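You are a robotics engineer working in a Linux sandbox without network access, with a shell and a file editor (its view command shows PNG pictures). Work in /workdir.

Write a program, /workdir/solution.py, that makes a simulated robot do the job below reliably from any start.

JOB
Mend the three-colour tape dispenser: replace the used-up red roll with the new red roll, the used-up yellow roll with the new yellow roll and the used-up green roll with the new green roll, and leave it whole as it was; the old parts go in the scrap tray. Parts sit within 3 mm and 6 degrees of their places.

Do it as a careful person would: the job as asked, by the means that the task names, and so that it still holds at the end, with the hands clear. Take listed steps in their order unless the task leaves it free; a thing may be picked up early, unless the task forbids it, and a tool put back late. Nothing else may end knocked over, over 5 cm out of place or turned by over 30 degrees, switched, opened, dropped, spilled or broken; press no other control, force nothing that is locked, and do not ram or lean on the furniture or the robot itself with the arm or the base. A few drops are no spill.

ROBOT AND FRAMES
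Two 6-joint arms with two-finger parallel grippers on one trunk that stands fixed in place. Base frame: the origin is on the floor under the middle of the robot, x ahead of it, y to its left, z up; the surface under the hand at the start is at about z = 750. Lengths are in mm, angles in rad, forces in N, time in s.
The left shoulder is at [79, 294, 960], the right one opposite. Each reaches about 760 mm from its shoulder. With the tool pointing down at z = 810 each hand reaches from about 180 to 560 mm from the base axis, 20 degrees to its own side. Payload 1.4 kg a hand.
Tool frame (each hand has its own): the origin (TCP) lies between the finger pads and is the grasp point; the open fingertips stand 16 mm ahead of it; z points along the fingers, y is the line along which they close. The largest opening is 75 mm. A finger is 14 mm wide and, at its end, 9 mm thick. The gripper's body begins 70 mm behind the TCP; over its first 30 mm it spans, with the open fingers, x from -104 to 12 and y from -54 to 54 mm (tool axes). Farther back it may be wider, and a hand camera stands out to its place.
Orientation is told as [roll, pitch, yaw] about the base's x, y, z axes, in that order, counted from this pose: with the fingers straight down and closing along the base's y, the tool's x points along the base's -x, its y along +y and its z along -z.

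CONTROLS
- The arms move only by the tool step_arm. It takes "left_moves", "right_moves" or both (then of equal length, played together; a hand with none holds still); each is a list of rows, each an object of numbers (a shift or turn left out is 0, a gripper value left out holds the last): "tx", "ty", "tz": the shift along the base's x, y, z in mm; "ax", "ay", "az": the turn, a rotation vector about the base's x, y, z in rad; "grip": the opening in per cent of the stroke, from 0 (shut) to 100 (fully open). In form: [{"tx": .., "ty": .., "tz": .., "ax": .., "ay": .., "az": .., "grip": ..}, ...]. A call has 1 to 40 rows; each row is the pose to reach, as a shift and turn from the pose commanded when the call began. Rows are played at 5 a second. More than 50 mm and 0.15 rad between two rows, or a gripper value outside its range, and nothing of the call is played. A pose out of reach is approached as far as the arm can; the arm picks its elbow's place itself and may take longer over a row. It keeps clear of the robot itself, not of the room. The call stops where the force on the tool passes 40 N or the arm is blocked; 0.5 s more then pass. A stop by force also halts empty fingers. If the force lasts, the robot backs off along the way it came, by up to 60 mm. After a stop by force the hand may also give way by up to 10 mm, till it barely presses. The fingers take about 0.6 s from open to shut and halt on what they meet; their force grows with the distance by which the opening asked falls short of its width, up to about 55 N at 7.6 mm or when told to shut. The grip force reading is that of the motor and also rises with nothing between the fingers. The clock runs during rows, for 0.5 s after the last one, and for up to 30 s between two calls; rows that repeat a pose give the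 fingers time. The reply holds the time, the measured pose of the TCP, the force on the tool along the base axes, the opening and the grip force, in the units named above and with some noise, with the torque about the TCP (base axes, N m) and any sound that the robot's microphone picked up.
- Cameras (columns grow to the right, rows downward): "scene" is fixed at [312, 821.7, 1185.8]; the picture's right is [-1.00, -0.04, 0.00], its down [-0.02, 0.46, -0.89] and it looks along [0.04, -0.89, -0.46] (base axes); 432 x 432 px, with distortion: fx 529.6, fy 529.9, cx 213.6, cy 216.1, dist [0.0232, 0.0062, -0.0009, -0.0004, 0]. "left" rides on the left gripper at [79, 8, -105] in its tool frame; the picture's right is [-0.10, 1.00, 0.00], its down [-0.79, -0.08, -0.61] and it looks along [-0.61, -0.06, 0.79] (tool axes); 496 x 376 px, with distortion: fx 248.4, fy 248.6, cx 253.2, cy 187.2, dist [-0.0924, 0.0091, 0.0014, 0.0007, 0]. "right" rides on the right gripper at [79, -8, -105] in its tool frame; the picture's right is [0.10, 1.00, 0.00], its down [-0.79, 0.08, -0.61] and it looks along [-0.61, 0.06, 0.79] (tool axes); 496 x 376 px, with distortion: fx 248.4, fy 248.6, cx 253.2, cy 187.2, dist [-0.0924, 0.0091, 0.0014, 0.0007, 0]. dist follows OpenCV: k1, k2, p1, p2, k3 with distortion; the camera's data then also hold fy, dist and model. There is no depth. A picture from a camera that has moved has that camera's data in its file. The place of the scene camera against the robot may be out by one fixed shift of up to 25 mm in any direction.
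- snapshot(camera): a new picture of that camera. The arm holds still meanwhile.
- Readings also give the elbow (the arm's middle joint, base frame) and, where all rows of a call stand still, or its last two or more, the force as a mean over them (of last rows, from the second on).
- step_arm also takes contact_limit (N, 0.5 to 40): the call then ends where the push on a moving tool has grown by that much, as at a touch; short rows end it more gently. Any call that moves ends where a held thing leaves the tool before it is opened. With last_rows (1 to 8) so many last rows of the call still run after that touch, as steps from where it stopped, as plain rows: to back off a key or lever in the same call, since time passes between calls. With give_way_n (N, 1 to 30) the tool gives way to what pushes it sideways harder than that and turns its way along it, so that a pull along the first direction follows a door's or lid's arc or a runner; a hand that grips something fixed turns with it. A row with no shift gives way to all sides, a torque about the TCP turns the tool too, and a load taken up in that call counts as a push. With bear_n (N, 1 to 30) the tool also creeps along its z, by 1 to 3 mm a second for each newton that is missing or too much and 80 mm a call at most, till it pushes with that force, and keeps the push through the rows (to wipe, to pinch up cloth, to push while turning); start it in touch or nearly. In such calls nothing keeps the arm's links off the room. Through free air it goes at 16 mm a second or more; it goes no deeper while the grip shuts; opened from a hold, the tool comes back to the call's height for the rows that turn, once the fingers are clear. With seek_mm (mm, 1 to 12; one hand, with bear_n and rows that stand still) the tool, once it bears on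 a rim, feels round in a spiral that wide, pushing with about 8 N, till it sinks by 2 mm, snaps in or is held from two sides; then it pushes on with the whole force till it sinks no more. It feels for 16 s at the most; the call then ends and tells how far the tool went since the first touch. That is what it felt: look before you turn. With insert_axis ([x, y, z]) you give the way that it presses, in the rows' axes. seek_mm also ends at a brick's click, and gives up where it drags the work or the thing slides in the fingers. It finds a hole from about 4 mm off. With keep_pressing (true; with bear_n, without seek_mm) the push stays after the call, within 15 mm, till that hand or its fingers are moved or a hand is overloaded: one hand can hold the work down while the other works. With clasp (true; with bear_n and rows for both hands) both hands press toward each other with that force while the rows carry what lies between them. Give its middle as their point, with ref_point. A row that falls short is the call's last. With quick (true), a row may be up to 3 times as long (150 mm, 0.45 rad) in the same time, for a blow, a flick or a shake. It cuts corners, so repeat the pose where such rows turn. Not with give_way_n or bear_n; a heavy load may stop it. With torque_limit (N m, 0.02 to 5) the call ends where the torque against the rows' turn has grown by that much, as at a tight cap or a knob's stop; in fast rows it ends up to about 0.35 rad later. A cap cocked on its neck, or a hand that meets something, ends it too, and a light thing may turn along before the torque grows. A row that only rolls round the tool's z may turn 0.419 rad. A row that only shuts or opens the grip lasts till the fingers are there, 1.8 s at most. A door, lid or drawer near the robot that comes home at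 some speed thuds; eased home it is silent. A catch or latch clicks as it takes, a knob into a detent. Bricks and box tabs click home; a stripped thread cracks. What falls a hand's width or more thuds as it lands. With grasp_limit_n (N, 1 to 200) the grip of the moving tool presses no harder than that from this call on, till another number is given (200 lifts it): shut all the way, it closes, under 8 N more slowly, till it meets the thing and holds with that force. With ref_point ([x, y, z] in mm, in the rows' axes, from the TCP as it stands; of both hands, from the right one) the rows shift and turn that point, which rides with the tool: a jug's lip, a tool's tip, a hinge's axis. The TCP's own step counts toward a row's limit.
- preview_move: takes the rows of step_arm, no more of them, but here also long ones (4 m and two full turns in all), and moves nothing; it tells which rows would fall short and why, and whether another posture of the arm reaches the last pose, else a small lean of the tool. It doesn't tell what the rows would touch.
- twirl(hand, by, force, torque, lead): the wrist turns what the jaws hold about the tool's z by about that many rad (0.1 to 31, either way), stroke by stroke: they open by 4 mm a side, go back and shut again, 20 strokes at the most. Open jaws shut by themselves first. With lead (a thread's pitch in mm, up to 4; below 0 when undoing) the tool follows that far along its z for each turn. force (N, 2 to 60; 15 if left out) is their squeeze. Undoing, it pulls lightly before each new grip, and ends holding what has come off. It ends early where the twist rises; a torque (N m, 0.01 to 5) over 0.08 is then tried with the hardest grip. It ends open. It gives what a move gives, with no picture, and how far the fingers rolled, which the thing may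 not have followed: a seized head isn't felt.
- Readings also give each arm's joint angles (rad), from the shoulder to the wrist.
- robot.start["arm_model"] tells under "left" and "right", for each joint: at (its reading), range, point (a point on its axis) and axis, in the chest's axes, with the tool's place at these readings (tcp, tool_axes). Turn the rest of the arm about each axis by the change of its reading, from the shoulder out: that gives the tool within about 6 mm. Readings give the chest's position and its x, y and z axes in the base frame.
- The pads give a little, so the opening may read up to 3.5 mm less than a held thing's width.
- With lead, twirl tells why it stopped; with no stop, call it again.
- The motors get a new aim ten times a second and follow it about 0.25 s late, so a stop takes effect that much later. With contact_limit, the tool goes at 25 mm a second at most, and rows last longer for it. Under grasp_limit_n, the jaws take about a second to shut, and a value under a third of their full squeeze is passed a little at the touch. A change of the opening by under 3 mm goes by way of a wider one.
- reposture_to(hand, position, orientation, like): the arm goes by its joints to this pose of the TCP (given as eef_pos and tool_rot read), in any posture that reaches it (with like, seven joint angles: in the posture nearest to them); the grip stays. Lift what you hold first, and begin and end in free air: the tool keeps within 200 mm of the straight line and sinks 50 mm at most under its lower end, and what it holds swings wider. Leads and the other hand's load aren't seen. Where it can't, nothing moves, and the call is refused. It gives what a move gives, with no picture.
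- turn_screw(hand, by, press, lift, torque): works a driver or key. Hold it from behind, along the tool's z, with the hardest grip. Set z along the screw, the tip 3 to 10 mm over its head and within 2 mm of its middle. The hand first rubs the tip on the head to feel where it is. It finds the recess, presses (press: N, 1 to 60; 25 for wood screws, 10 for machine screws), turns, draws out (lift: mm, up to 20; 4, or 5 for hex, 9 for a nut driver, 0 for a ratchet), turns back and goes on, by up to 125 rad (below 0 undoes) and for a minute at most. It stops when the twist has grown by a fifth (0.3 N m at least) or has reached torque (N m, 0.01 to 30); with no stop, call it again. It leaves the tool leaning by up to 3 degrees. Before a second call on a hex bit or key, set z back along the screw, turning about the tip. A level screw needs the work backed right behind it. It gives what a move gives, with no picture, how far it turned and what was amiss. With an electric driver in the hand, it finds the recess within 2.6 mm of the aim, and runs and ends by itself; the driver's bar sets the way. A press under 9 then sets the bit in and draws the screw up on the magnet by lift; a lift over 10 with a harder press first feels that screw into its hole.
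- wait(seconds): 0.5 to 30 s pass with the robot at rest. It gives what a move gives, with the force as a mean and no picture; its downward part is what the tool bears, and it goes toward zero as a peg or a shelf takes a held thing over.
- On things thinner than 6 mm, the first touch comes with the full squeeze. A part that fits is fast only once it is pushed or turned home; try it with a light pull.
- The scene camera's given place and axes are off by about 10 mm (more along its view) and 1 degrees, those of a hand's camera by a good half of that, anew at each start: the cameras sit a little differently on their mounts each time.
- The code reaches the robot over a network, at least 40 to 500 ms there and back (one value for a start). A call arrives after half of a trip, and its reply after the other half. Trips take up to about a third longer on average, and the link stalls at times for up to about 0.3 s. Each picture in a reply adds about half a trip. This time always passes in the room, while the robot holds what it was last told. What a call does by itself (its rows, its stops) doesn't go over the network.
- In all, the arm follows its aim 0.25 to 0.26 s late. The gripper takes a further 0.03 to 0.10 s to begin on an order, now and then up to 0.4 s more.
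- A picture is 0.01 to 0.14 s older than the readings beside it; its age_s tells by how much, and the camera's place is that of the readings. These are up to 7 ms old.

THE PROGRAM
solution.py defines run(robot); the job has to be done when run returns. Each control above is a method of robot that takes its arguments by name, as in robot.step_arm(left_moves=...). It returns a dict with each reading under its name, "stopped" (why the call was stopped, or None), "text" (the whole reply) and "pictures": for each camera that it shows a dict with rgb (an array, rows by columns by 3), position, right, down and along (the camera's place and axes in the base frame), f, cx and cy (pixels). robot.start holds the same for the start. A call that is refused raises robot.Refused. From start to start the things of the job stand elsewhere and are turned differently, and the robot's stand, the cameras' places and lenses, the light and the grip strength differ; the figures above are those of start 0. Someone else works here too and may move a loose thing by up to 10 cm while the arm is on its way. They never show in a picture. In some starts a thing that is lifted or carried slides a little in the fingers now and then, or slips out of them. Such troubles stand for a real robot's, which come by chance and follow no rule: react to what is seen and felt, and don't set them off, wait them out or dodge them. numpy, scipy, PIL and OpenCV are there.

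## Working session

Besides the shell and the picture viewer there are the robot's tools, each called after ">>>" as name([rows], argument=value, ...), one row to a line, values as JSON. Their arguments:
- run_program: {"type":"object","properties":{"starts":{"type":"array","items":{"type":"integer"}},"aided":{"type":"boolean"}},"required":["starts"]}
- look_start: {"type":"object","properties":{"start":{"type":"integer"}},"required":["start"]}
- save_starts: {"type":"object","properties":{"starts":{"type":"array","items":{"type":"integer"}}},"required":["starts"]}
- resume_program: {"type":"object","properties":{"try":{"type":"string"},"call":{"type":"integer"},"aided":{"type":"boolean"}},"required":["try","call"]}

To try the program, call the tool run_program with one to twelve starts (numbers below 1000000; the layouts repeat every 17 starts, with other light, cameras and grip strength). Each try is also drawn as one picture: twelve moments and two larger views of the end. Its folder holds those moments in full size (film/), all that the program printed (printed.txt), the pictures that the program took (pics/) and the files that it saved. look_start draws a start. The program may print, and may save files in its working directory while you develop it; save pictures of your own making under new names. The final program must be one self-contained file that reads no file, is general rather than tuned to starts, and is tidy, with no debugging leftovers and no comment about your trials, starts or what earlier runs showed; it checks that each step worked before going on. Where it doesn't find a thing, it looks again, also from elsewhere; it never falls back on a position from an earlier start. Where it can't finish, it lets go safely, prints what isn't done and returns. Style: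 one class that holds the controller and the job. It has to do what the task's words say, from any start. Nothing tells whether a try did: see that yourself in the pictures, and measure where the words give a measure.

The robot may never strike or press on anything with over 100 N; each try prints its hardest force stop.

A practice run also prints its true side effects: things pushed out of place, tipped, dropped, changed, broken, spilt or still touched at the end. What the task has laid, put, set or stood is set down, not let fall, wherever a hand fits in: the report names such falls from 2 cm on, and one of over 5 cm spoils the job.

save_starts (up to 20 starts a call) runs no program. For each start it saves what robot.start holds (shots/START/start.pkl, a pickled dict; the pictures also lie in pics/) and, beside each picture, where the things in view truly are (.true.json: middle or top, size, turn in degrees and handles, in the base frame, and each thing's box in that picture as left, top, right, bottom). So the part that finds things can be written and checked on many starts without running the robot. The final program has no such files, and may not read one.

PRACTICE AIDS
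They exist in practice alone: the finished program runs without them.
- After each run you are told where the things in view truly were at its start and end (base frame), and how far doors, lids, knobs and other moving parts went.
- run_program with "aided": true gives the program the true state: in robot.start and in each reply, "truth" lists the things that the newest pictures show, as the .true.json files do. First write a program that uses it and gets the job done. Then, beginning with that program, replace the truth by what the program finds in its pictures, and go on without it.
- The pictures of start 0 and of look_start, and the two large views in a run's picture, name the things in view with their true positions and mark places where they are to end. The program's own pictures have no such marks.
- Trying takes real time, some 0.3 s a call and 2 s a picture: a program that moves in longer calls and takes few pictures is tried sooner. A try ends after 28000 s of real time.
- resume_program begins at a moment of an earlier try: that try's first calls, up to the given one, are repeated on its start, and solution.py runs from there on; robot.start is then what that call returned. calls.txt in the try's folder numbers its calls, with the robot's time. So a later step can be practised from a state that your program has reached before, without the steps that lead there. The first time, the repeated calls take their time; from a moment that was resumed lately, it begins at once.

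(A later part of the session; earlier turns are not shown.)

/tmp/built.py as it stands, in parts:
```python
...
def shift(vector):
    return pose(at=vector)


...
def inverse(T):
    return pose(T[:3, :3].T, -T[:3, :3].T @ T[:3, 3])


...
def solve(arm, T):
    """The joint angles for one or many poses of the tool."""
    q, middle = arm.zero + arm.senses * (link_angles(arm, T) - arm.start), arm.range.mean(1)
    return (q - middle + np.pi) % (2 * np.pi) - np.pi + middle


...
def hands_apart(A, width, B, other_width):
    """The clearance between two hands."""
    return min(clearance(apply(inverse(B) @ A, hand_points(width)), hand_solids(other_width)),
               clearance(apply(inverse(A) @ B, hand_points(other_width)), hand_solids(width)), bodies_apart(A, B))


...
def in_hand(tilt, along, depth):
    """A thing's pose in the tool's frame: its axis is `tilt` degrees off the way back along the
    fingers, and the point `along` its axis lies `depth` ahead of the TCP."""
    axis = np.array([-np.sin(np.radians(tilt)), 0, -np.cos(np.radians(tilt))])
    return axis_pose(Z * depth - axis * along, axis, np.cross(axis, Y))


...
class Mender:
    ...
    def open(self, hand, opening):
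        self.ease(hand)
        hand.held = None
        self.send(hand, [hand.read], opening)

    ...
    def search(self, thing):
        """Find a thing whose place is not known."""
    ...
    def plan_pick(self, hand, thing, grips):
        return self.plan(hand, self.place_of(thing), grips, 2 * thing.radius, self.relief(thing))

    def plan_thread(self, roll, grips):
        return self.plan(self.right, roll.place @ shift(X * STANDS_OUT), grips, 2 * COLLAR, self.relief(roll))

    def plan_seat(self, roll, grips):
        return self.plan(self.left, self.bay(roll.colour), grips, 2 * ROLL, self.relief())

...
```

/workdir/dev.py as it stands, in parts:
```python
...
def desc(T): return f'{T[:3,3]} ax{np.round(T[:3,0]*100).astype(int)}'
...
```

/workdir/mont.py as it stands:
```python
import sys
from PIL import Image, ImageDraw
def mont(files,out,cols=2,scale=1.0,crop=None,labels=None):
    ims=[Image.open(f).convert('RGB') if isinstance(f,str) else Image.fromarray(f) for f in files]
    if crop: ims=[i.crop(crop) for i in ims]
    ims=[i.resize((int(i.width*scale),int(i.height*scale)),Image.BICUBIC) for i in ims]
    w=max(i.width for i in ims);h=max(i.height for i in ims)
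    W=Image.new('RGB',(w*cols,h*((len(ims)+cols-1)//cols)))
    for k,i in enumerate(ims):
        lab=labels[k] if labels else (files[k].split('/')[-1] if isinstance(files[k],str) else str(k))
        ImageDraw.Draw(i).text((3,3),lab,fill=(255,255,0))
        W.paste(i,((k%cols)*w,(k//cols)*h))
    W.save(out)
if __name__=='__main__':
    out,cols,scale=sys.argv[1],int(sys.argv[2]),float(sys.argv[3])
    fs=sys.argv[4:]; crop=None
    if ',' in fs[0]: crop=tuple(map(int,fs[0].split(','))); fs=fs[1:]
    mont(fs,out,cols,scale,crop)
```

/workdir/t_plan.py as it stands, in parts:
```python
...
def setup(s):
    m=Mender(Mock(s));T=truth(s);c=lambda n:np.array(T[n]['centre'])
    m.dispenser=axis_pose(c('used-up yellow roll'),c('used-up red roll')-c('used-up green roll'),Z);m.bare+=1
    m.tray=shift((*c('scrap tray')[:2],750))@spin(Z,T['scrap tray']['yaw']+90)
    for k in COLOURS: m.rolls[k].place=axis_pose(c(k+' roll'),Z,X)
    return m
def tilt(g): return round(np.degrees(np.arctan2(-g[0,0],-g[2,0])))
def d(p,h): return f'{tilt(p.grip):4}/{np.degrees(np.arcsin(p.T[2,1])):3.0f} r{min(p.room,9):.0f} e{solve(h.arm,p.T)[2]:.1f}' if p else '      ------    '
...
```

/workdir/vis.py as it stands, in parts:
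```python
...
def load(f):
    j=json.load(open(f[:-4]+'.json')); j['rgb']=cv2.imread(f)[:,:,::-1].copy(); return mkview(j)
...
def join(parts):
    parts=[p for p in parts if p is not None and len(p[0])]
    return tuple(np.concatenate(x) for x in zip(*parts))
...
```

```bash
cd /workdir; ./S 24:10 40; cat t_plan.py; cat mock.py | head -60
```

```text
024_start10 ['[226 t355] UNFINISHED', '[226 t355] cpu 78.76189601600001'] collar + inspect []
   pick left used-up red roll|[23 t66] settle left 0 calls err [-5.7 1.9 4.4] 0.5deg True
   scrap red                 |[54 t119] measure v54 0.98/49 [252.6 105.2 742.5] ax[-92 40 1] off [ -3.1 12.9 -15.5] 2.3deg
   thread red                |[64 t137] held spindle of the red roll 0.68/30 [-1.5 -0.4 29.7] ax[ 8 4 -100] was [-0.5 -0. 23.2] ax[ 0 0 -100] w 28.6
   set_aside right           |[85 t162] == set_aside right
   pick right new red roll   |[94 t177] settle right 0 calls err [1.4 2.1 7.6] 0.9deg True
   meet right                |[120 t210] held new red roll 0.69/105 [-1.8 0. 3.6] ax[ 97 -1 -26] was [-3.2 -0. 9. ] ax[ 96 0 -28] w 52.9
   seat red                  |[152 t262] approach left to 0 err [-1. -3.5 9.7] q3 0.85
   seat red                  |[154 t265] settle left 2 calls err [-0.5 -4.1 7.9] 0.8deg False
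   seat red                  |[156 t267] settle left 2 calls err [-0.4 -2.4 4.3] 0.6deg False
   seat red                  |[158 t270] settle left 2 calls err [-0.4 -7.1 4.2] 1.6deg False
   seat red                  |[158 t270] RECOVER the new red roll does not go into its bay
   seat red                  |[165 t277] held new red roll 0.42/65 [-2.3 -0.4 2.9] ax[ 88 0 -47] was [-2.6 -0. 4.9] ax[ 96 0 -28] w 51.9
   seat red                  |[167 t282] approach left to 38 err [ 0. -1.5 7.1] q3 1.49
   seat red                  |[168 t282] held new red roll 0.47/72 [-4. -0.1 4.6] ax[ 71 1 -70] was [-3.2 0. 3.4] ax[ 68 0 -73] w 51.9
   seat red                  |[177 t292] approach left to 0 err [ 0. -3.4 9.6] q3 1.54
   seat red                  |[179 t294] settle left 2 calls err [ 0.1 -5. 6.3] 1.4deg False
   seat red                  |[181 t296] settle left 2 calls err [-0.6 -3.4 3.5] 0.6deg False
   seat red                  |[183 t299] settle left 2 calls err [-0.6 -7.4 3.4] 1.2deg False
   seat red                  |[183 t299] RECOVER the new red roll does not go into its bay
   seat red                  |[190 t306] held new red roll 0.45/70 [-3. 0.1 2.4] ax[ 72 0 -70] was [-3.2 0. 3.4] ax[ 68 0 -73] w 51.9
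   seat red                  |[202 t319] approach left to 0 err [ 0.9 -2. 8.3] q3 1.45
   seat red                  |[204 t321] settle left 2 calls err [-0.4 -5.8 3.6] 1.4deg False
   seat red                  |[206 t323] settle left 2 calls err [-0.2 -3.5 2.3] 0.8deg False
   seat red                  |[208 t325] settle left 2 calls err [ 0. -7.3 2. ] 1.0deg False
   seat red                  |[208 t325] RECOVER the new red roll does not go into its bay
   set_aside left            |[213 t332] == set_aside left
   set_aside left            |[213 t332] == set_aside left
   set_aside left            |[213 t332] == set_aside left
   set_aside left            |[213 t332] RECOVER there is no free place for the new red roll
   set_aside left            |[217 t341] == set_aside left
   set_aside left            |[217 t341] RECOVER there is no free place for the new red roll
   set_aside left            |[220 t346] == set_aside left
   set_aside left            |[220 t346] RECOVER there is no free place for the new red roll
   set_aside left            |[223 t350] == set_aside left
   set_aside left            |[223 t350] RECOVER there is no free place for the new red roll
   set_aside left            |[226 t355] == set_aside left
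   set_aside left            |[226 t355] RECOVER there is no free place for the new red roll
   set_aside left            |[226 t355] ABORT too many recoveries
from mock import *
import json,sys
def truth(s):
    T={}
    for f in glob.glob(f'/workdir/shots/{s}/pics/*.true.json'):
        for t in json.load(open(f))['things']: T[t['name']]=t
    return T
def setup(s):
    m=Mender(Mock(s));T=truth(s);c=lambda n:np.array(T[n]['centre'])
    m.dispenser=axis_pose(c('used-up yellow roll'),c('used-up red roll')-c('used-up green roll'),Z);m.bare+=1
    m.tray=shift((*c('scrap tray')[:2],750))@spin(Z,T['scrap tray']['yaw']+90)
    for k in COLOURS: m.rolls[k].place=axis_pose(c(k+' roll'),Z,X)
    return m
def tilt(g): return round(np.degrees(np.arctan2(-g[0,0],-g[2,0])))
def d(p,h): return f'{tilt(p.grip):4}/{np.degrees(np.arcsin(p.T[2,1])):3.0f} r{min(p.room,9):.0f} e{solve(h.arm,p.T)[2]:.1f}' if p else '      ------    '
if __name__=='__main__':
  for s in range(17):
    m=setup(s);t=time.time();o=f'{s:2}'
    for k in COLOURS:
        p=m.plan_pick(m.left,m.cores[k],CORE_GRIPS);m.bays[k]=None;o+=' |'+d(p,m.left)+d(m.plan_seat(m.rolls[k],ROLL_GRIPS),m.left)[:11]
        q=m.plan_thread(m.rolls[k],COLLAR_GRIPS);r=m.plan_pick(m.right,m.rolls[k],TOP_GRIPS);o+=d(q,m.right)[:4]+d(q,m.right)[-5:]+d(r,m.right)[:4]
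        m.left.held,m.left.holds=m.cores[k],p.grip;sp=m.scrap_spot();m.cores[k].place=m.tray@sp;o+=f' t{sp[0,3]:3.0f},{sp[1,3]:3.0f}'
    print(o,f'{time.time()-t:.0f}s')
# kinematic stand-in: no physics, pictures are those of the start
import dev,pickle,sys,os
from dev import *
class Mock:
    class Refused(Exception): pass
    def __init__(s,n):
        s.start=pickle.load(open(f'/workdir/shots/{n}/start.pkl','rb'));s.now={k:v for k,v in s.start.items() if k!='pictures'};s.m=Mender(s)
        s.T={h.name:h.read for h in s.m.hands};s.q={h.name:h.q for h in s.m.hands};s.rows=0
    def step_arm(s,left_moves=None,right_moves=None,**k):
        for h,rows in zip(s.m.hands,(left_moves,right_moves)):
            if not rows: continue
            T0=P=s.T[h.name];assert len(rows)<=40
            for r in rows:
                T=pose(turn([r['ax'],r['ay'],r['az']])@T0[:3,:3],T0[:3,3]+[r['tx'],r['ty'],r['tz']]);d,a=apart(T,P);assert d<50 and a<.15,(d,a);P=T
                s.q[h.name]=solve(h.arm,T);m=margin(h.arm,s.q[h.name]);s.rows+=1
                if m<0: print('short',h.name,m,T[:3,3])
                if 'grip' in r: s.now[h.name+'_gripper_width']=r['grip']*.75
            s.T[h.name]=T;q=np.zeros(7);q[h.arm.used]=s.q[h.name]
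            s.now.update({h.name+'_eef_pos':T[:3,3],h.name+'_tool_rot':Rotation.from_matrix(T[:3,:3]@DOWN).as_euler('xyz'),h.name+'_joint angles':q})
        return dict(s.now,stopped=None,text='')
    def snapshot(s,camera):
        p=dict(s.start['pictures'][camera])
        if camera!='scene':
            C=s.T[camera]@[h for h in s.m.hands if h.name==camera][0].mount;p.update(position=C[:3,3],right=C[:3,0],down=C[:3,1],along=C[:3,2])
        return dict(pictures={camera:p},text='')
if __name__=='__main__':
    os.makedirs('/tmp/mock',exist_ok=True);os.chdir('/tmp/mock');run(Mock(sys.argv[1]));print(open('log.txt').read()[-2500:])
```

```bash
cd /workdir; ./L 24:10 1 8; ./L 24:10 36 40 | cut -c1-150; cat > t_cost.py <<'E'
from t_plan import *
for s in range(17):
    m=setup(s);o=f'{s:2}'
    for k in COLOURS:
        q=m.plan_thread(m.rolls[k],COLLAR_GRIPS);r=m.plan_pick(m.right,m.rolls[k],TOP_GRIPS)
        o+=f' | {m.rolls[k].place[0,3]:3.0f},{m.rolls[k].place[1,3]:4.0f} '+' '.join(f'{tilt(p.grip):3}:{p.cost:3.0f}' if p else '   ---- ' for p in(q,r))
    print(o)
E
python3 t_cost.py
```

```text
[0 t0] == survey
[22 t45] dispenser [ 383.5 -177.3  796.3] ax[15 99  0] [ 382. -173.  795.] tray [255.7  92.4 758. ] ax[-93  36   2] [245. 114. 762.]
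[22 t45] red [224.7 -48.3 757.7] [222. -45. 759.]
[22 t45] yellow [ 187.1 -434.1  760.1] [ 189. -434.  759.]
[22 t45] green [ 439.6 -461.9  756.9] [ 439. -454.  759.]
[22 t45] == draw_spindle red
[22 t45] == pick left used-up red roll
[28 t72]   approach left to 0 err [-0.1  2.4 -1.7] q3 0.89
[74 t148]   approach right to 1 err [-0.5  0.3 -0.8] q3 1.94
[76 t150] == seat red
[76 t150] == pick right new red roll
[78 t153]   measure v78 0.63/97 [222.1 -49.5 761.6] ax[  0   1 100] off [-2.7 -1.1  1.4] 0.5deg
[82 t158]   approach right to 0 err [-0.7 -0.8 -0.5] q3 1.79
[83 t160]   shut right for 54.0 w 51.8 True other moved 
[85 t162]   held new red roll 0.76/114 [-0.8  0.1 10.3] ax[ 15  -2 -99] was [-1.   0.   9.6] ax[ 16   0 -99] w 51.8
[85 t162] == hand_over right
[85 t162]   meeting None
[85 t162] == set_aside right
[87 t166]   held new red roll 0.86/130 [-1.2  0.1 13.3] ax[ 12   0 -99] was [-0.8  0.1 10.3] ax[ 15   0 -99] w 51.7
[87 t166] == put_down right
[91 t172]   approach right to 1 err [ 1.   0.9 -0.6] q3 0.95
[93 t174] == pick right new red roll
[95 t177]   measure v95 0.94/150 [384.9  -8.4 759.6] ax[  0   0 100] off [ 0.9 -0.4  0.1] 0.2deg
[99 t183]   approach right to 0 err [0.8 0.6 1.4] q3 1.60
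[102 t185]   settle right 3 calls err [-1.1 -1.3 -2. ] 0.2deg True
[103 t187]   shut right for 54.0 w 51.8 True other moved 
[105 t188]   held new red roll 0.81/98 [-2.2  0.   9.5] ax[-23   0 -97] was [-2.   0.  10.6] ax[-26   0 -97] w 51.8
[105 t188] == hand_over right
[105 t188]   meeting ('[400. 110. 905.] ax[-35 -35  87]', 'room 5.2 body 7.3 grip', '[-2.9  0.   9.8] ax[ 96   0 -28]', 'q', array([0.9, 0.5, 1.5, 0.4
[105 t188] == meet right
[107 t194]   held new red roll 0.82/98 [-1.9 -0.1  9.5] ax[-24   0 -97] was [-2.2  0.   9.5] ax[-23   0 -97] w 51.8
[109 t198]   measure v109 0.87/46 [395.2 107.1 895.5] ax[-34 -34  88] off [ -3.3  -1.6 -10.9] 0.4deg
[111 t201]   approach left to 26 err [-0.9 -0.4 -0.2] q3 1.91
[112 t201]   measure v112 0.92/11 [396.3 107.  895.8] ax[-34 -34  88] off [ 1.1 -0.1  0.3] 0.1deg
[116 t205]   approach left to 0 err [-0.6 -0.9  0.1] q3 1.96
[117 t207]   shut left for 54.0 w 52.9 True other moved [-0.4  0.1  0. ]
[120 t210]   held new red roll 0.69/105 [-1.8  0.   3.6] ax[ 97  -1 -26] was [-3.2 -0.   9. ] ax[ 96   0 -28] w 52.9
[120 t210] == push_home new red roll
[120 t210]   meeting ('[400.  30. 905.] ax[-35 -35  87]', 'room 9.9 body 19.3 grip', '[ 5.4  0.  33.7] ax[-29   0 -96]', 'q', array([0.3, 0.5, 1.8, 0.
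[120 t210] == meet left
[123 t219]   held new red roll 0.69/105 [-1.6  0.1  3.4] ax[ 97  -1 -26] was [-1.8  0.   3.6] ax[ 97   0 -26] w 52.9
[125 t227]   measure v125 0.92/133 [401.2  28.2 910.2] ax[-34 -37  86] off [3.4 0.2 3.6] 1.1deg
[127 t230]   approach right to 26 err [ 1.2 -0.2  2. ] q3 1.83
[128 t230]   measure v128 0.95/134 [400.7  28.9 910.8] ax[-35 -36  86] off [-0.5  0.7  0.6] 0.4deg
[132 t234]   approach right to 0 err [-0.1 -1.7  2. ] q3 1.83
[133 t235]   settle right 1 calls err [ 0.  -0.5  1.3] 0.1deg True
[134 t236] !! step_arm None ['heard: snap']
[136 t238]   held new red roll 0.68/104 [-2.   0.1  4. ] ax[ 96  -2 -27] was [-1.6  0.1  3.4] ax[ 97   0 -26] w 52.9
 0 | 572, -43  24: 11  24: 33 | 265,-298  24: 22  15: 20 | 370, -93  24:  1  15:  1
 1 | 493,-200  24:  1  15:  1 | 347,-333  24:  2  15:  2 | 370,-428  24:  2  15:  2
 2 | 395,-140  24:  1  15:  1 | 318,-145  24:  4  15:  0 | 354,-259  24:  2  15:  2
 3 | 336, -65  24:  1  15:  9 | 541, 126  38: 71  38:104 | 465,-294  24:  0  15:  0
 4 | 499,-121  24:  2  15:  2 | 331,-157  24:  1  15:  1 | 377,-328  24:  1  15:  1
 5 | 308,-262  24: 10  15:  9 | 492,-243  24:  2  15:  2 | 360,-116  24:  0  15:  0
 6 | 186,-455  -9: 76  -9: 79 | 328,-231  24:  4  15:  0 | 429,-230  24:  1  15:  1
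 7 | 486,-102  24:  1  15:  1 | 393, -76  24:  1  15:  1 | 313,-188  24:  6  15:  4
 8 | 509,-103  24:  2  15:  2 | 281,-198  24: 10  15:  9 | 294,-375  24: 12  15: 15
 9 | 539,-361  24:  2  15:  2 | 406,-114  24:  0  15:  0 | 624,-100  31: 25  31: 49
10 | 222, -45  38: 68   0: 62 | 189,-434  -9:209 -18:224 | 439,-454  24:  2  15:  2
11 | 403,-249  24:  2  15:  2 | 625, -92  31: 30  31: 55 | 409, -80  24:  1  15:  1
12 | 232,-138  24: 28   0: 56 | 416,-126  24:  1  15:  1 | 324,-271  24:  9  15:  2
13 | 476,-284  24:  1  15:  1 | 340,-404  24:  1  15:  1 | 263,-193  24: 14  15: 12
14 | 418,-298  24:  0  15:  0 | 486,-375  24:  1  15:  1 | 505,-274  24:  1  15:  1
15 | 450,-461  24:  2  15:  2 | 380,-316  24:  1  15:  1 | 504,-245  24:  2  15:  2
16 | 485, -93  24:  1  15:  1 | 363,-362  24:  1  15:  1 | 315,-126  24:  3  15:  1
```

```bash
cd /workdir; python3 mont.py /tmp/a.png 2 0.7 runs/024_start10/dbg/109_l.jpg runs/024_start10/dbg/112_l.jpg runs/024_start6/dbg/267_l.jpg runs/024_start6/dbg/270_l.jpg; grep -h -A6 "== meet right" runs/02[34]*/log.txt | grep measure | awk '{print $5}' | tr '\n' ' '
```

```text
0.89/137 0.89/138 0.72/26 1.00/25 0.95/35 0.00/0 0.93/25 0.94/29 0.73/22 1.00/33 1.00/35 0.97/34 0.95/40 0.72/26 0.98/50 0.91/48 0.96/49 1.00/54 0.87/46 0.92/11 1.00/41 0.98/43 1.00/42 0.83/133 0.82/124 0.74/48 0.98/48 0.00/0 1.00/50 0.00/0 1.00/56 0.91/135 0.91/139 1.00/48 
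```

View /tmp/a.png

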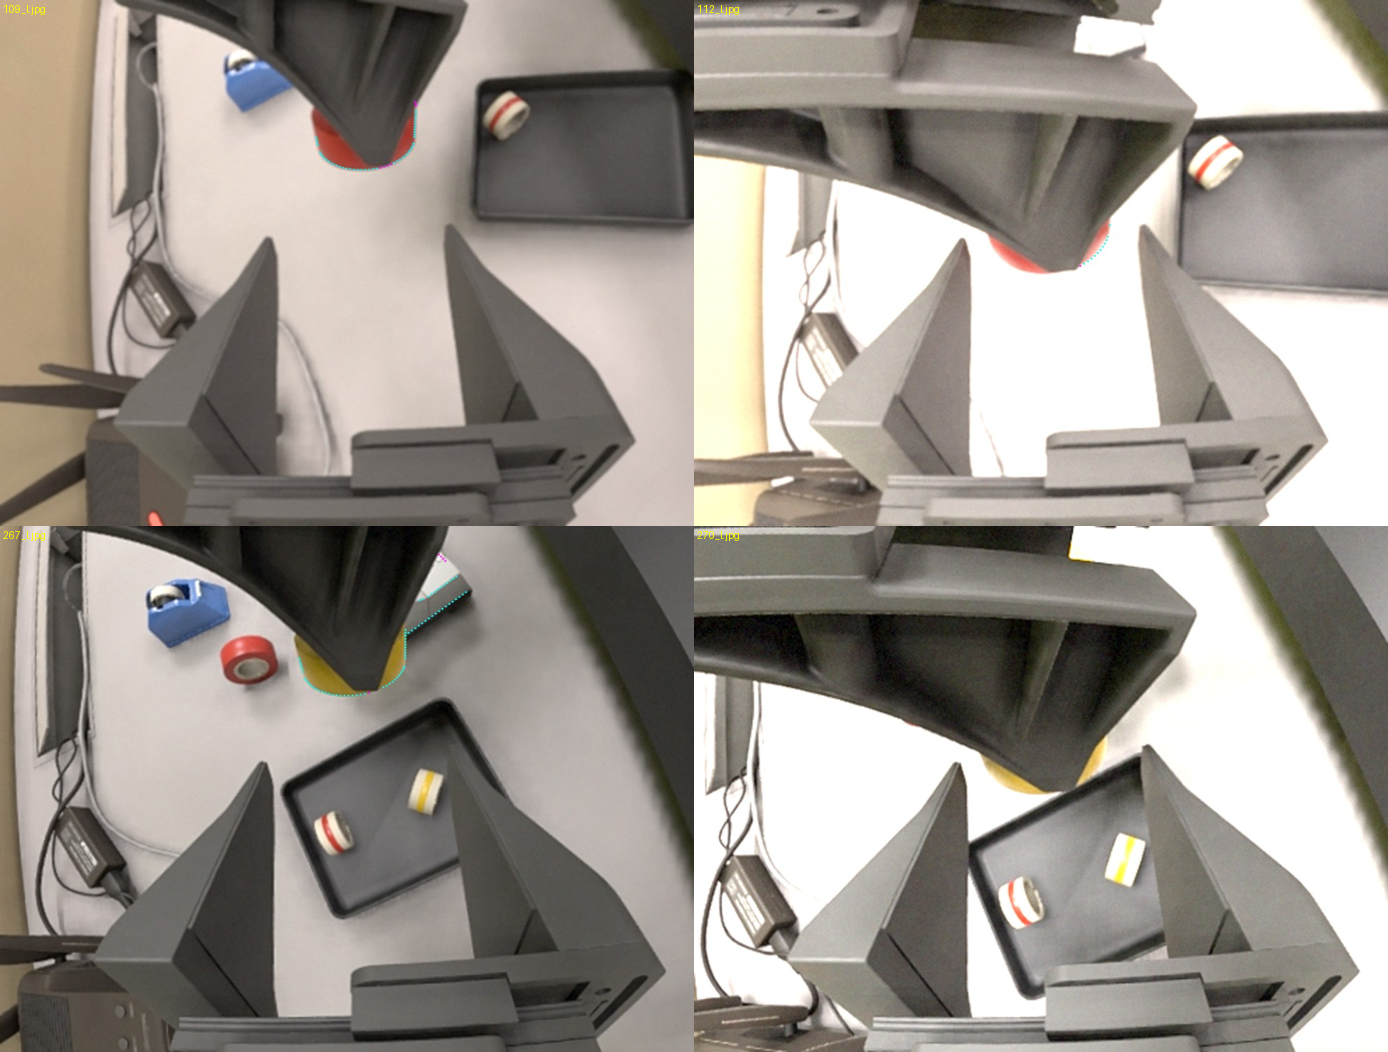

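```bash
cd /workdir; cat > t_room2.py <<'E'
from t_plan import *
for s,f,c in ((10,'024_start10/dbg/143_l','red'),(2,'024_start2/dbg/340_l','green')):
    m=setup(s);d=pickle.load(open(f'runs/{f}.pkl','rb'));m.bays[c]=None
    p=m.plan_seat(m.rolls[c],[d['holds']]);print(s,desc(d['holds']),p.room,p.cost,'tool in bay',desc(inverse(m.bay(c))@p.T),np.degrees(np.arcsin(p.T[2,1])))
    for g in ROLL_GRIPS:
        o=''
        for dz in (-5,-2.5,0,2.5):
            for dx in (-1.5,0,1.5):
                p=m.plan_seat(m.rolls[c],[shift((dx,0,dz))@g]);o+=f'{p.room:5.1f}' if p else '   --'
            o+=' |'
        print(tilt(g),o)
E
python3 t_room2.py; ./C 24:10 139 160 "red roll"|cut -c1-120
```

```text
10 [-2.6 -0.   4.9] ax[ 96   0 -28] 3.0628345371493424 73.51075949245438 tool in bay [3.8 0.3 3.9] ax[ 96  -2 -28] 5.000000000000002
113    --   --   -- |   --   --   -- |   --   --   -- |   --   --   -- |
-67   3.4  2.1  1.8 |  4.4  3.4  3.9 |  5.4  5.5  5.6 |  6.7  7.2  6.6 |
119    --   --   -- |   --   --   -- |   --   --   -- |   --   --   -- |
-74   4.7  3.7  2.3 |  4.6  4.4  2.9 |  4.9  5.1  3.6 |  5.4  5.8  4.3 |
125    --   --   -- |   --   --   -- |   --   --   -- |   --   --   -- |
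-61   2.8  3.7  2.6 |  4.3  5.0  3.8 |  6.1  6.3  5.0 |  5.2  6.2  6.2 |
106    --   --   -- |   --   --   -- |   --   --   -- |   --   --   -- |
-55   3.6  2.4  1.2 |  5.0  3.9  2.6 |  6.5  5.3  4.1 |  5.7  6.7  5.5 |
2 [-1.6 -0.   4. ] ax[ 96   0 -28] 2.2460925829876714 70.16253829269115 tool in bay [ 2.7 -0.   3.4] ax[ 96   0 -28] 7.016709298534876e-15
113    --   --   -- |   --   --   -- |   --   --   -- |   --   --   -- |
-67   3.4  2.1  2.7 |  4.4  4.0  4.5 |  5.4  5.5  5.6 |  6.7  7.2  6.6 |
119    --   --   -- |   --   --   -- |   --   --   -- |   --   --   -- |
-74   4.7  3.7  2.3 |  5.5  4.4  2.9 |  6.0  5.1  4.5 |  5.8  5.8  6.1 |
125    --   --   -- |   --   --   -- |   --   --   -- |   --   --   -- |
-61   2.8  3.7  2.6 |  4.3  5.0  3.8 |  6.1  6.3  5.0 |  5.2  6.2  6.2 |
106    --   --   -- |   --   --   -- |   --   --   -- |   --   --   -- |
-55   3.6  2.4  1.2 |  5.0  3.9  2.6 |  6.5  5.3  4.1 |  5.7  6.7  5.5 |
139 t251 l14 [ 21.3 -84.8 -55.2] gNone | L [ 388.  -113.7  859.3] F[-4  4 -1] w52.9 R [ 306.5 -396.   992.1] F[ 0 -1  0]
140 snapshot [('red roll', [387.0, -118.0, 854.0], 88), ('used-up red roll', [291.0, 67.0, 771.0], 90)]
141 t252 l1 [  3.1  -2.3 -12.3] gNone | L [ 388.6 -117.1  837.3] F[ 4 -6 -1] w52.9 R [ 306.6 -395.7  992.1] F[ 0  0 -1] 
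142 t253 l1 [ 3.9  1.1 -0.1] gNone | L [ 393.8 -117.8  840.5] F[ 6 -6  0] w52.9 R [ 306.5 -396.1  992.1] F[ 0  1 -1] w10
143 snapshot [('red roll', [392.0, -122.0, 834.0], 92), ('used-up red roll', [291.0, 67.0, 771.0], 90)]
144 t254 l1 [-2.3  1.3 -5.4] gNone | L [ 394.8 -116.4  843.6] F[ 2 -2  0] w52.9 R [ 306.6 -396.   992.2] F[-1  1  0] w10
145 t255 l2 [ -1.8   0.5 -12.8] gNone | L [ 391.6 -115.9  829.8] F[-4  6 -1] w52.9 R [ 306.6 -396.1  992.2] F[0 0 0] w10
146 t256 l1 [ 1.4 -0.1 -4. ] gNone | L [ 393.8 -115.4  825.2] F[2 0 0] w52.9 R [ 306.6 -396.   992.2] F[-1  0  0] w10.8 
147 t257 l1 [ 0.   4.8 -0.4] gNone | L [ 392.  -113.6  819.4] F[ 4 -5 -2] w52.9 R [ 306.6 -396.   992.2] F[-1  1  0] w10
148 t258 l1 [1.8 3.  0.1] gNone | L [ 394.2 -111.3  826.2] F[ 4 -4  1] w52.9 R [ 306.6 -396.1  992.3] F[ 0 -1 -1] w10.8 
149 t259 l2 [-0.7 -1.3 -7.4] gNone | L [ 393.7 -112.1  823.8] F[-1  1  0] w52.9 R [ 306.7 -396.1  992.3] F[0 0 0] w10.8 
150 t260 l2 [ -0.1  -0.5 -10. ] gNone | L [ 393.5 -114.2  820.1] F[-2  0  2] w53.1 R [ 306.7 -396.1  992.3] F[0 0 0] w10
151 t261 l3 [  0.1   1.6 -12.3] gNone | L [ 393.6 -114.   815. ] F[-4  3  7] w51.8 R [ 306.7 -396.1  992.3] F[ 0  1 -1] 
152 t262 l4 [ -0.    1.4 -13.3] gNone | L [ 392.7 -116.1  811.4] F[-5  3  8] w51.8 R [ 306.7 -396.1  992.4] F[1 0 0] w10
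153 t264 l4 [ 0.8  3.  -9.7] gNone | L [ 392.9 -116.4  810.8] F[-4  2  9] w51.8 R [ 306.7 -396.1  992.4] F[0 0 1] w10.8 
154 t265 l4 [ 0.6  3.3 -9.1] gNone | L [ 393.1 -117.2  809.6] F[-2 -1 12] w51.8 R [ 306.7 -396.1  992.4] F[ 0  0 -1] w10
155 t266 l3 [ 0.   1.6 -7.8] gNone | L [ 393.  -117.6  808.5] F[-4  0 12] w51.8 R [ 306.9 -396.1  992.5] F[0 0 0] w10.8 
156 t267 l3 [ 0.1  2.  -6.7] gNone | L [ 392.8 -118.   806.1] F[-7  4 15] w51.9 R [ 306.9 -396.1  992.5] F[0 0 0] w10.8 
157 t268 l3 [ 1.1  7.3 -4.4] gNone | L [ 393.3 -117.9  806.1] F[-4  0 17] w51.9 R [ 306.9 -396.1  992.5] F[ 0  0 -1] w10
158 t270 l3 [ 0.6  7.2 -4.4] gNone | L [ 393.7 -117.8  805.8] F[-3 -3 19] w51.9 R [ 306.9 -396.1  992.5] F[ 1  0 -1] w10
159 t271 l3 [0. 0. 0.] gNone | L [ 393.5 -117.8  805.5] F[-6  2 17] w51.9 R [ 306.9 -396.1  992.6] F[0 0 0] w10.8 
160 t272 r3 [0. 0. 0.] gNone | L [ 393.5 -117.8  805.5] F[-6  2 17] w51.9 R [ 306.9 -396.1  992.6] F[0 0 0] w10.8 
```

```bash
cd /workdir; cat t_lag.py; echo ------; cat x_lag.py | head -40; python3 -c "import matplotlib; print(matplotlib.__version__)"
```

```text
import pickle,glob,sys
exec(open('/workdir/src/a_geometry.py').read())
np.set_printoptions(precision=1,suppress=True,linewidth=200)
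DOWN=np.diag([-1.,1,-1])
def rd(r,h): return pose(Rotation.from_euler("xyz", r[h + "_tool_rot"]).as_matrix() @ DOWN,r[h+'_eef_pos'])
def series(run,h):
    n=int(run.split('start')[1])%17
    c=pickle.load(open(f'/workdir/runs/{run}/calls.pkl','rb'));st=pickle.load(open(f'/workdir/shots/{n}/start.pkl','rb'))
    arm=make_arm(st['arm_model'][h],pose(np.transpose(st["chest axes"]), st["chest position"]))
    C=rd(st,h);out=[];q0=solve(arm,C)
    for i,(k,kw,r) in enumerate(c):
        if h+'_moves' in kw:
            P=[C]+[pose(turn([w['ax'],w['ay'],w['az']])@C[:3,:3],C[:3,3]+[w['tx'],w['ty'],w['tz']]) for w in kw[h+'_moves']]
            Q=solve(arm,np.array(P));C=P[-1];q=solve(arm,rd(r,h))
            out.append(Record(i=i+1,n=len(P)-1,cmd=Q[-1],dc=Q[-1]-Q[0],last=Q[-1]-Q[-2],q=q,dq=q-q0,stopped=r['stopped'] or 'reach' in r['text'],arm=arm,grip=kw[h+'_moves'][0].get('grip')));q0=q
            if out[-1].stopped: break
    return out
if __name__=='__main__':
    for o in series(sys.argv[1],sys.argv[2]):
        if int(sys.argv[3])<=o.i<=int(sys.argv[4]): print(o.i,o.n,'dcmd',np.degrees(o.dc),'dq',np.degrees(o.dq),'lag',np.degrees(o.q-o.cmd))
------
import pickle
exec(open('/workdir/src/a_geometry.py').read())
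DOWN=np.diag([-1.,1,-1])
def rd(r,h): return pose(Rotation.from_euler("xyz", r[h + "_tool_rot"]).as_matrix() @ DOWN,r[h+'_eef_pos'])
def run(robot):
    st=robot.start;h='left';arm=make_arm(st['arm_model'][h],pose(np.transpose(st["chest axes"]), st["chest position"]))
    S=Record(C=rd(st,h));S.q=solve(arm,S.C);log=[]
    def go(dq,n,tag,shape=lambda t:t):
        rows=[]
        for k in range(n):
            T=forward(arm,S.q+np.radians(dq)*shape((k+1)/n))[0];ch=np.r_[T[:3,3]-S.C[:3,3],turn_of(T@inverse(S.C))]
            rows.append(dict(zip(("tx","ty","tz","ax","ay","az"),ch.tolist())))
        r=robot.step_arm(left_moves=rows);S.C=T;S.q=S.q+np.radians(dq)
        log.append((tag,n,np.array(dq,float),np.degrees(solve(arm,rd(r,h))-S.q),r['stopped']))
    T=shift((510,60,900))@spin(Z,-28)@pose(DOWN)@spin(Y,-25)
    go(np.degrees(solve(arm,T)-S.q),14,'go')
    d=np.array([1,-1,1,-1,1,1.])
    for size,n,rep in((3,10,2),(3,1,2),(3,3,2),(.4,1,8)):
        for s in(1,-1):
            for k in range(rep): go(d*s*size,n,f'{s*size}')
    d=np.array([1,1,1,1,-1,-1.])
    for size,n,rep in((2,6,2),(.4,2,7)):
        for s in(-1,1):
            for k in range(rep): go(d*s*size,n,f'b{s*size}')
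    go(d*0,5,'rest');go(d*0,20,'rest')
    pickle.dump(log,open('lag.pkl','wb'))Traceback (most recent call last):
  File "<string>", line 1, in <module>
    import matplotlib; print(matplotlib.__version__)
    ^^^^^^^^^^^^^^^^^
ModuleNotFoundError: No module named 'matplotlib'
```

```bash
cd /workdir; python3 t_lag.py 024_start10 left 112 152; python3 t_lag.py 024_start10 left 23 31;  d=$(ls -d runs/*/lag.pkl | tail -1); echo $d; python3 - <<E
import pickle,numpy as np
np.set_printoptions(precision=2,suppress=True,linewidth=200)
for t in pickle.load(open('$d','rb'))[:45]: print(t[0],t[1],t[3])
E
```

```text
113 1 dcmd [ 0.8  0.   0.4 -1.8 -0.   1.7] dq [ 0.8  0.1  0.2 -1.4 -0.1  1.2] lag [-0.1  0.5 -0.4  0.6  0.3 -0.6]
114 2 dcmd [ 1.3 -0.5  1.2 -2.7  0.2  2.6] dq [ 1.2 -0.6  1.2 -2.7 -0.   2.9] lag [-0.1  0.3 -0.5  0.7  0.1 -0.3]
115 2 dcmd [ 1.   0.   0.8 -1.8  0.3  1.2] dq [ 0.9 -0.1  1.  -2.3 -0.   1.6] lag [-0.2  0.2 -0.2  0.2 -0.2  0.1]
116 2 dcmd [ 1.  -0.   0.4 -1.2  0.4  1.1] dq [ 1.2 -0.1  0.6 -1.4  0.3  1. ] lag [-0.1  0.2 -0.1 -0.  -0.4  0.1]
117 1 dcmd [0. 0. 0. 0. 0. 0.] dq [ 0.1 -0.1 -0.  -0.   0.4  0.1] lag [-0.   0.1 -0.1 -0.1  0.   0.2]
122 5 dcmd [12.4  3.7 -8.3 -2.8  3.  11.4] dq [12.6  3.4 -8.  -2.4  3.1 11.2] lag [ 0.2 -0.2  0.1  0.3  0.2 -0.1]
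138 14 dcmd [ 19.2  11.3 -37.8  27.8  22.2 -73.9] dq [ 18.8  11.3 -37.6  27.4  22.1 -74.1] lag [-0.2 -0.2  0.3 -0.   0.  -0.3]
139 14 dcmd [ 16.6  27.5 -43.8  15.3  19.8 -60.8] dq [ 16.8  25.7 -40.2  14.   19.7 -60.2] lag [ 0.  -2.   3.9 -1.4 -0.1  0.4]
141 1 dcmd [ -0.7  -7.2  17.2 -12.7  -2.   -0.6] dq [ -0.3  -4.2  13.3 -10.8  -1.7  -0.6] lag [0.4 1.  0.  0.6 0.3 0.3]
142 1 dcmd [-0.5 -1.2  2.5 -2.2 -0.4 -0. ] dq [-0.6 -2.1  3.6 -3.4 -0.6 -0.2] lag [ 0.4  0.1  1.2 -0.5  0.1  0.1]
144 1 dcmd [ 0.2  1.4 -1.6  1.5  0.3  0.3] dq [-0.1  0.3 -1.3  1.2  0.4  0.2] lag [ 0.1 -1.   1.5 -0.8  0.2  0. ]
145 2 dcmd [ 0.1  1.6 -0.2 -0.2 -0.2 -0.1] dq [ 0.2  1.8 -0.4  0.1 -0.2  0.1] lag [ 0.2 -0.8  1.3 -0.5  0.1  0.2]
146 1 dcmd [-0.1 -0.2  1.3 -1.4  0.1 -0.2] dq [-0.2  0.8 -0.4 -0.2  0.  -0.1] lag [ 0.1  0.1 -0.4  0.7  0.1  0.3]
147 1 dcmd [-0.3 -2.4  4.7 -2.7 -0.1 -0.5] dq [-0.1 -2.8  6.8 -5.  -0.4 -0.6] lag [ 0.3 -0.3  1.7 -1.6 -0.3  0.2]
148 1 dcmd [-0.3  0.6 -1.2  1.2  0.3  0.1] dq [-0.3  0.4 -2.4  2.5  0.1 -0. ] lag [ 0.3 -0.5  0.6 -0.4 -0.5  0. ]
149 2 dcmd [ 0.2  0.7  0.3 -0.9  0.3  0.3] dq [ 0.1  0.   0.5 -0.6  0.1  0.2] lag [ 0.2 -1.2  0.7 -0.1 -0.6 -0. ]
150 2 dcmd [ 0.1  0.9  0.5 -1.2  0.1  0. ] dq [ 0.1  0.5 -0.2 -0.5 -0.2  0.1] lag [ 0.2 -1.6  0.   0.6 -0.9  0.1]
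151 3 dcmd [-0.   0.7  1.4 -1.8  0.3 -0.1] dq [ 0.   0.5  0.2 -0.5  0.2  0.1] lag [ 0.2 -1.8 -1.1  1.8 -1.1  0.2]
152 4 dcmd [-0.   0.7  1.7 -2.2  0.2 -0.2] dq [ 0.3 -0.8  2.5 -2.5  0.2 -0.1] lag [ 0.5 -3.3 -0.3  1.5 -1.1  0.3]
23 20 dcmd [ 72.3  62.6 -61.9  -4.3 -17.3 -43.5] dq [ 72.2  60.2 -59.2  -4.5 -17.2 -43.2] lag [-0.1 -1.6  2.5 -0.9  0.2  0.2]
25 4 dcmd [-0.3  2.7  1.3 -3.7 -0.2 -1. ] dq [-0.1  4.1 -1.6 -2.2 -0.1 -0.8] lag [ 0.2 -0.2 -0.4  0.7  0.3  0.4]
26 3 dcmd [-0.4 -0.4  3.9 -3.4 -0.2 -0.3] dq [-0.3 -0.1  3.8 -3.6 -0.  -0.4] lag [ 0.3  0.1 -0.6  0.4  0.6  0.3]
27 2 dcmd [-0.1  0.   1.4 -1.3 -0.2  0.1] dq [-0.1  0.   0.7 -1.  -0.4  0.1] lag [ 0.4  0.1 -1.2  0.7  0.4  0.4]
28 3 dcmd [-0.1  0.4  1.4 -1.4  0.1 -0. ] dq [-0.4 -0.6  3.6 -2.9 -0.3 -0.2] lag [ 0.1 -0.9  1.  -0.8 -0.   0.2]
29 1 dcmd [ 0.3  0.9 -2.2  1.5  0.4  0.1] dq [ 0.2  0.9 -2.1  1.5  0.2  0.1] lag [-0.  -0.8  1.1 -0.7 -0.3  0.2]
30 1 dcmd [0. 0. 0. 0. 0. 0.] dq [ 0.   0.3 -0.7  0.9  0.1 -0. ] lag [ 0.  -0.6  0.5  0.1 -0.2  0.2]
31 6 dcmd [-0.  -1.2 -9.1 10.3 -0.   0. ] dq [-0.  -0.1 -8.8  9.5 -0.  -0.1] lag [ 0.   0.6  0.7 -0.6 -0.2  0.1]
runs/020_start14/lag.pkl
go 14 [ 0.29 -0.4   0.91 -0.61  0.1   0.46]
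3 10 [-0.18  0.44 -0.06  0.21 -0.29 -0.21]
3 10 [-0.42  0.31  0.23  0.15 -0.37 -0.16]
-3 10 [ 0.06 -0.79  0.6  -0.41 -0.09  0.12]
-3 10 [ 0.06 -0.57  0.57 -0.38  0.14 -0.06]
3 1 [-0.42  0.69 -0.53  0.55 -0.33 -0.16]
3 1 [-0.27  0.21 -0.39  0.47 -0.4  -0.2 ]
-3 1 [ 0.03 -0.71  0.57 -0.73  0.09 -0.01]
-3 1 [ 0.09  0.07 -0.37  0.03  0.24  0.01]
3 3 [-0.19  0.89 -0.84  0.96 -0.22 -0.15]
3 3 [-0.21  0.31  0.13  0.16 -0.18 -0.24]
-3 3 [-0.13 -0.28  0.58 -0.5  -0.19 -0.24]
-3 3 [ 0.08 -0.35  0.59 -0.73  0.43  0.05]
0.4 1 [-0.13  0.15 -0.36  0.35  0.06 -0.27]
0.4 1 [-0.05  0.32  0.22 -0.24  0.02 -0.4 ]
0.4 1 [-0.16  0.76 -0.27  0.34 -0.08 -0.17]
0.4 1 [-0.18  0.78 -0.46  0.41 -0.21 -0.39]
0.4 1 [-0.23  0.71 -0.25  0.29 -0.2  -0.33]
0.4 1 [-0.18  0.46 -0.12  0.42 -0.23 -0.49]
0.4 1 [-0.17  0.43  0.06  0.3  -0.13 -0.27]
0.4 1 [-0.13  0.46 -0.01  0.27  0.   -0.14]
-0.4 1 [-0.1   0.02  0.05  0.1  -0.14  0.18]
-0.4 1 [ 0.09 -0.39  0.49 -0.29 -0.05 -0.  ]
-0.4 1 [ 0.14 -0.78  0.82 -0.59  0.32  0.14]
-0.4 1 [ 0.23 -0.49  0.32 -0.28  0.25  0.11]
-0.4 1 [ 0.24 -0.27  0.04 -0.01  0.39  0.38]
-0.4 1 [ 0.3  -0.7   0.48 -0.43  0.49  0.17]
-0.4 1 [ 0.36 -0.68  0.8  -0.5   0.6   0.37]
-0.4 1 [ 0.14 -0.63  0.79 -0.65  0.1   0.21]
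b-2 6 [ 0.2   0.46  0.31  0.31 -0.27  0.09]
b-2 6 [ 0.19  0.6   0.12  0.13 -0.12 -0.07]
b2 6 [-0.35 -0.43  0.71 -0.38  0.19  0.09]
b2 6 [-0.17 -0.54 -0.01 -0.34  0.18  0.14]
b-0.4 2 [-0.13  0.01 -0.36  0.37 -0.19 -0.33]
b-0.4 2 [ 0.17  0.42 -0.59  0.58 -0.14 -0.3 ]
b-0.4 2 [ 0.06  0.69 -0.09  0.39 -0.22 -0.09]
b-0.4 2 [ 0.13  0.73  0.1   0.3  -0.33 -0.24]
b-0.4 2 [ 0.06  0.6   0.28 -0.15 -0.27 -0.23]
b-0.4 2 [ 0.29  0.52  0.09  0.15 -0.01 -0.02]
b-0.4 2 [ 0.17  0.56 -0.19  0.   -0.12 -0.12]
b0.4 2 [ 0.01  0.18 -0.17  0.12  0.17  0.22]
b0.4 2 [-0.18 -0.1  -0.49  0.08  0.15  0.18]
b0.4 2 [-0.18 -0.23 -0.22 -0.08  0.18  0.05]
b0.4 2 [-0.1  -0.34  0.06 -0.09  0.21  0.2 ]
b0.4 2 [-0.19 -0.55  0.41 -0.58  0.02 -0.13]
```

```bash
cd /workdir; python3 - <<'E'
import glob,re,numpy as np
R=[]
for f in glob.glob('runs/02[234]*/log.txt'):
    for l in open(f):
        m=re.search(r'approach (\w+) to (\d+) err \[([^\]]*)\] q3 (\S+)',l)
        if m and int(m.group(2))>20: R.append([float(m.group(4)),*map(float,m.group(3).split())])
R=np.array(R)
for a,b in((0,.9),(.9,1.1),(1.1,1.3),(1.3,1.6),(1.6,2),(2,3)):
    r=R[(R[:,0]>=a)&(R[:,0]<b)];print(a,b,len(r),np.sqrt((r[:,1:]**2).mean(0)).round(1),abs(r[:,1:]).max(0))
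E
cat > t_cost.py <<'E'
from t_plan import *
for s in range(17):
    m=setup(s);o=f'{s:2}'
    for k in COLOURS:
        m.bays[k]=None;ps=[m.plan_seat(m.rolls[k],[g]) for g in ROLL_GRIPS];ps=sorted(filter(None,ps),key=lambda p:p.cost)
        o+=' |'+''.join(f'{tilt(p.grip):4}:{p.cost:2.0f}/{solve(m.left.arm,p.T)[2]:.1f}' for p in ps[:4])
    print(o)
m=setup(0)
for t in (-9,0,9,15,24,31):
    m.right.holds=in_hand(t,0,11);m.right.width=52;own=inverse(m.right.holds);o=f'{t:3}'
    for g in ROLL_GRIPS:
        o+=f' {tilt(g):4}:'+'%5.1f'%max(min(hands_apart(own,52,T,54+sp) for sp in(0,SPARE)) for T in ROLLED@inverse(g) if abs(T[:3,1]@own[:3,1])<.5)
    print(o)
E
python3 t_cost.py
```

```text
0 0.9 6 [1.  1.  2.4] [1.7 1.7 4.4]
0.9 1.1 6 [0.9 1.3 1.9] [1.8 2.4 4.1]
1.1 1.3 11 [0.7 1.5 2.8] [1.3 3.2 6.4]
1.3 1.6 36 [0.9 0.9 2. ] [2.  2.6 7.1]
1.6 2 93 [0.9 0.8 1.2] [2.3 2.4 3.1]
2 3 85 [0.9 0.9 1.1] [2.6 2.5 4.1]
 0 | 106:17/1.6 113:18/1.7 119:18/1.8 125:18/1.8 | 106:19/1.7 113:20/1.8 119:20/1.8 125:21/1.8 | 106:21/1.8 113:22/1.8 119:23/1.8 125:23/1.8
 1 | -55: 8/1.9 -74: 8/1.6 -61: 8/1.8 -67: 8/1.7 | -55: 7/1.7 -61: 7/1.6 -74: 7/1.3 -67: 7/1.5 | -55: 6/1.4 -61: 6/1.3 -67: 6/1.1 -74:19/0.9
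 2 | -74: 2/2.3 -67: 2/2.5 -61:26/2.5 -55:42/2.7 | -74: 2/2.1 -55: 2/2.4 -67: 2/2.2 -61: 2/2.3 | -55: 1/2.2 -74: 1/1.8 -61: 1/2.1 -67: 1/2.0
 3 | -74:16/2.1 -67:17/2.2 -61:18/2.2 -55:18/2.3 | -74:14/2.0 -67:15/2.1 -61:15/2.1 -55:15/2.2 | -74:12/1.9 -67:13/2.0 -61:13/2.0 -55:13/2.1
 4 | -74:14/1.5 -67:14/1.6 -61:15/1.7 -55:15/1.8 | -74:13/1.3 -67:13/1.4 -55:13/1.6 -61:13/1.5 | -55:11/1.4 -74:11/1.0 -67:12/1.2 -61:12/1.3
 5 | 106:15/1.8 113:15/1.9 119:15/1.9 125:15/2.0 | 106:16/1.9 113:17/2.0 119:17/2.0 125:18/2.1 | 106:19/2.0 113:19/2.0 119:20/2.1 125:21/2.1
 6 | -55: 7/2.1 -74: 7/1.8 -67: 7/1.9 -61: 7/2.0 | -55: 6/1.9 -61: 6/1.8 -74: 6/1.5 -67: 6/1.7 | -55: 5/1.7 -61: 5/1.5 -67: 5/1.4 -74: 5/1.1
 7 | 106:19/1.3 113:19/1.4 119:19/1.5 125:20/1.5 | 106:20/1.4 113:21/1.5 119:21/1.5 125:22/1.5 | 106:22/1.5 113:23/1.5 119:24/1.5 125:24/1.5
 8 | -74:12/1.7 -67:12/1.8 -61:12/1.9 -55:12/2.0 | -74:10/1.5 -55:11/1.8 -67:11/1.6 -61:11/1.7 | -55: 9/1.6 -74: 9/1.2 -61: 9/1.5 -67: 9/1.3
 9 | -74:17/1.5 -67:17/1.6 -61:17/1.7 -55:17/1.7 | -74:15/1.4 -67:15/1.5 -61:15/1.5 -55:15/1.6 | -74:13/1.1 -67:14/1.3 -55:14/1.5 -61:14/1.4
10 | -55:12/1.3 -67:12/1.0 -61:12/1.1 -74:25/0.9 | -55:11/1.0 -61:31/0.9 -67:62/0.9 -74:125/0.8 | -55:72/0.9 -61:88/0.8 -67:156/0.7 -74:216/0.8
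11 | -74:17/1.4 -67:17/1.4 -61:17/1.5 -55:18/1.6 | -74:15/1.2 -67:15/1.3 -61:16/1.4 -55:16/1.5 | -67:14/1.1 -55:14/1.3 -61:14/1.2 -74:15/0.9
12 | 106:23/1.9 113:24/1.9 -74:25/1.8 119:25/1.8 | -74:22/1.9 -67:23/1.9 -61:24/1.9 -55:25/1.9 | -74:20/1.8 -67:21/1.9 -61:21/1.9 -55:22/1.9
13 | 106:24/1.3 -74:24/1.3 113:24/1.2 -67:25/1.2 | -74:22/1.3 -67:23/1.3 -61:23/1.3 -55:24/1.3 | -74:20/1.2 -67:21/1.3 -61:21/1.3 -55:22/1.3
14 | -55: 6/1.8 -61: 6/1.6 -74: 6/1.3 -67: 6/1.5 | -55: 5/1.5 -61: 5/1.3 -67: 5/1.1 -74:12/0.9 | -55: 5/1.1 -61:11/0.9 -67:81/0.8
15 | -74:15/1.2 -67:16/1.3 -61:16/1.4 -55:16/1.4 | -67:14/1.1 -55:14/1.3 -61:14/1.2 -74:17/0.9 | -55:13/1.1 -61:13/0.9 -74:41/0.9 -67:50/0.9
16 | -74:19/1.9 -67:19/1.9 -61:20/2.0 -55:20/2.0 | -74:16/1.8 -67:17/1.9 -61:17/1.9 -55:18/2.0 | -74:15/1.7 -67:15/1.8 -61:15/1.8 -55:15/1.9
 -9  113: -2.1  -67: -3.7  119: -2.6  -74: -3.5  125: -2.0  -61: -4.5  106: -3.9  -55: -5.3
  0  113: -2.1  -67: -0.5  119:  0.1  -74:  3.0  125:  3.8  -61: -2.9  106: -2.2  -55: -6.5
  9  113:  2.9  -67:  3.7  119:  4.9  -74:  6.1  125:  4.5  -61: -0.8  106: -0.7  -55: -7.3
 15  113:  3.5  -67:  4.1  119:  5.5  -74:  6.0  125:  5.6  -61: -1.3  106:  2.1  -55: -7.5
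 24  113:  4.8  -67:  0.5  119:  6.6  -74:  3.0  125:  8.0  -61: -4.4  106:  3.0  -55: -9.9
 31  113:  5.6  -67: -1.9  119:  6.2  -74:  0.5  125:  6.5  -61: -6.0  106:  0.6  -55:-12.3
```

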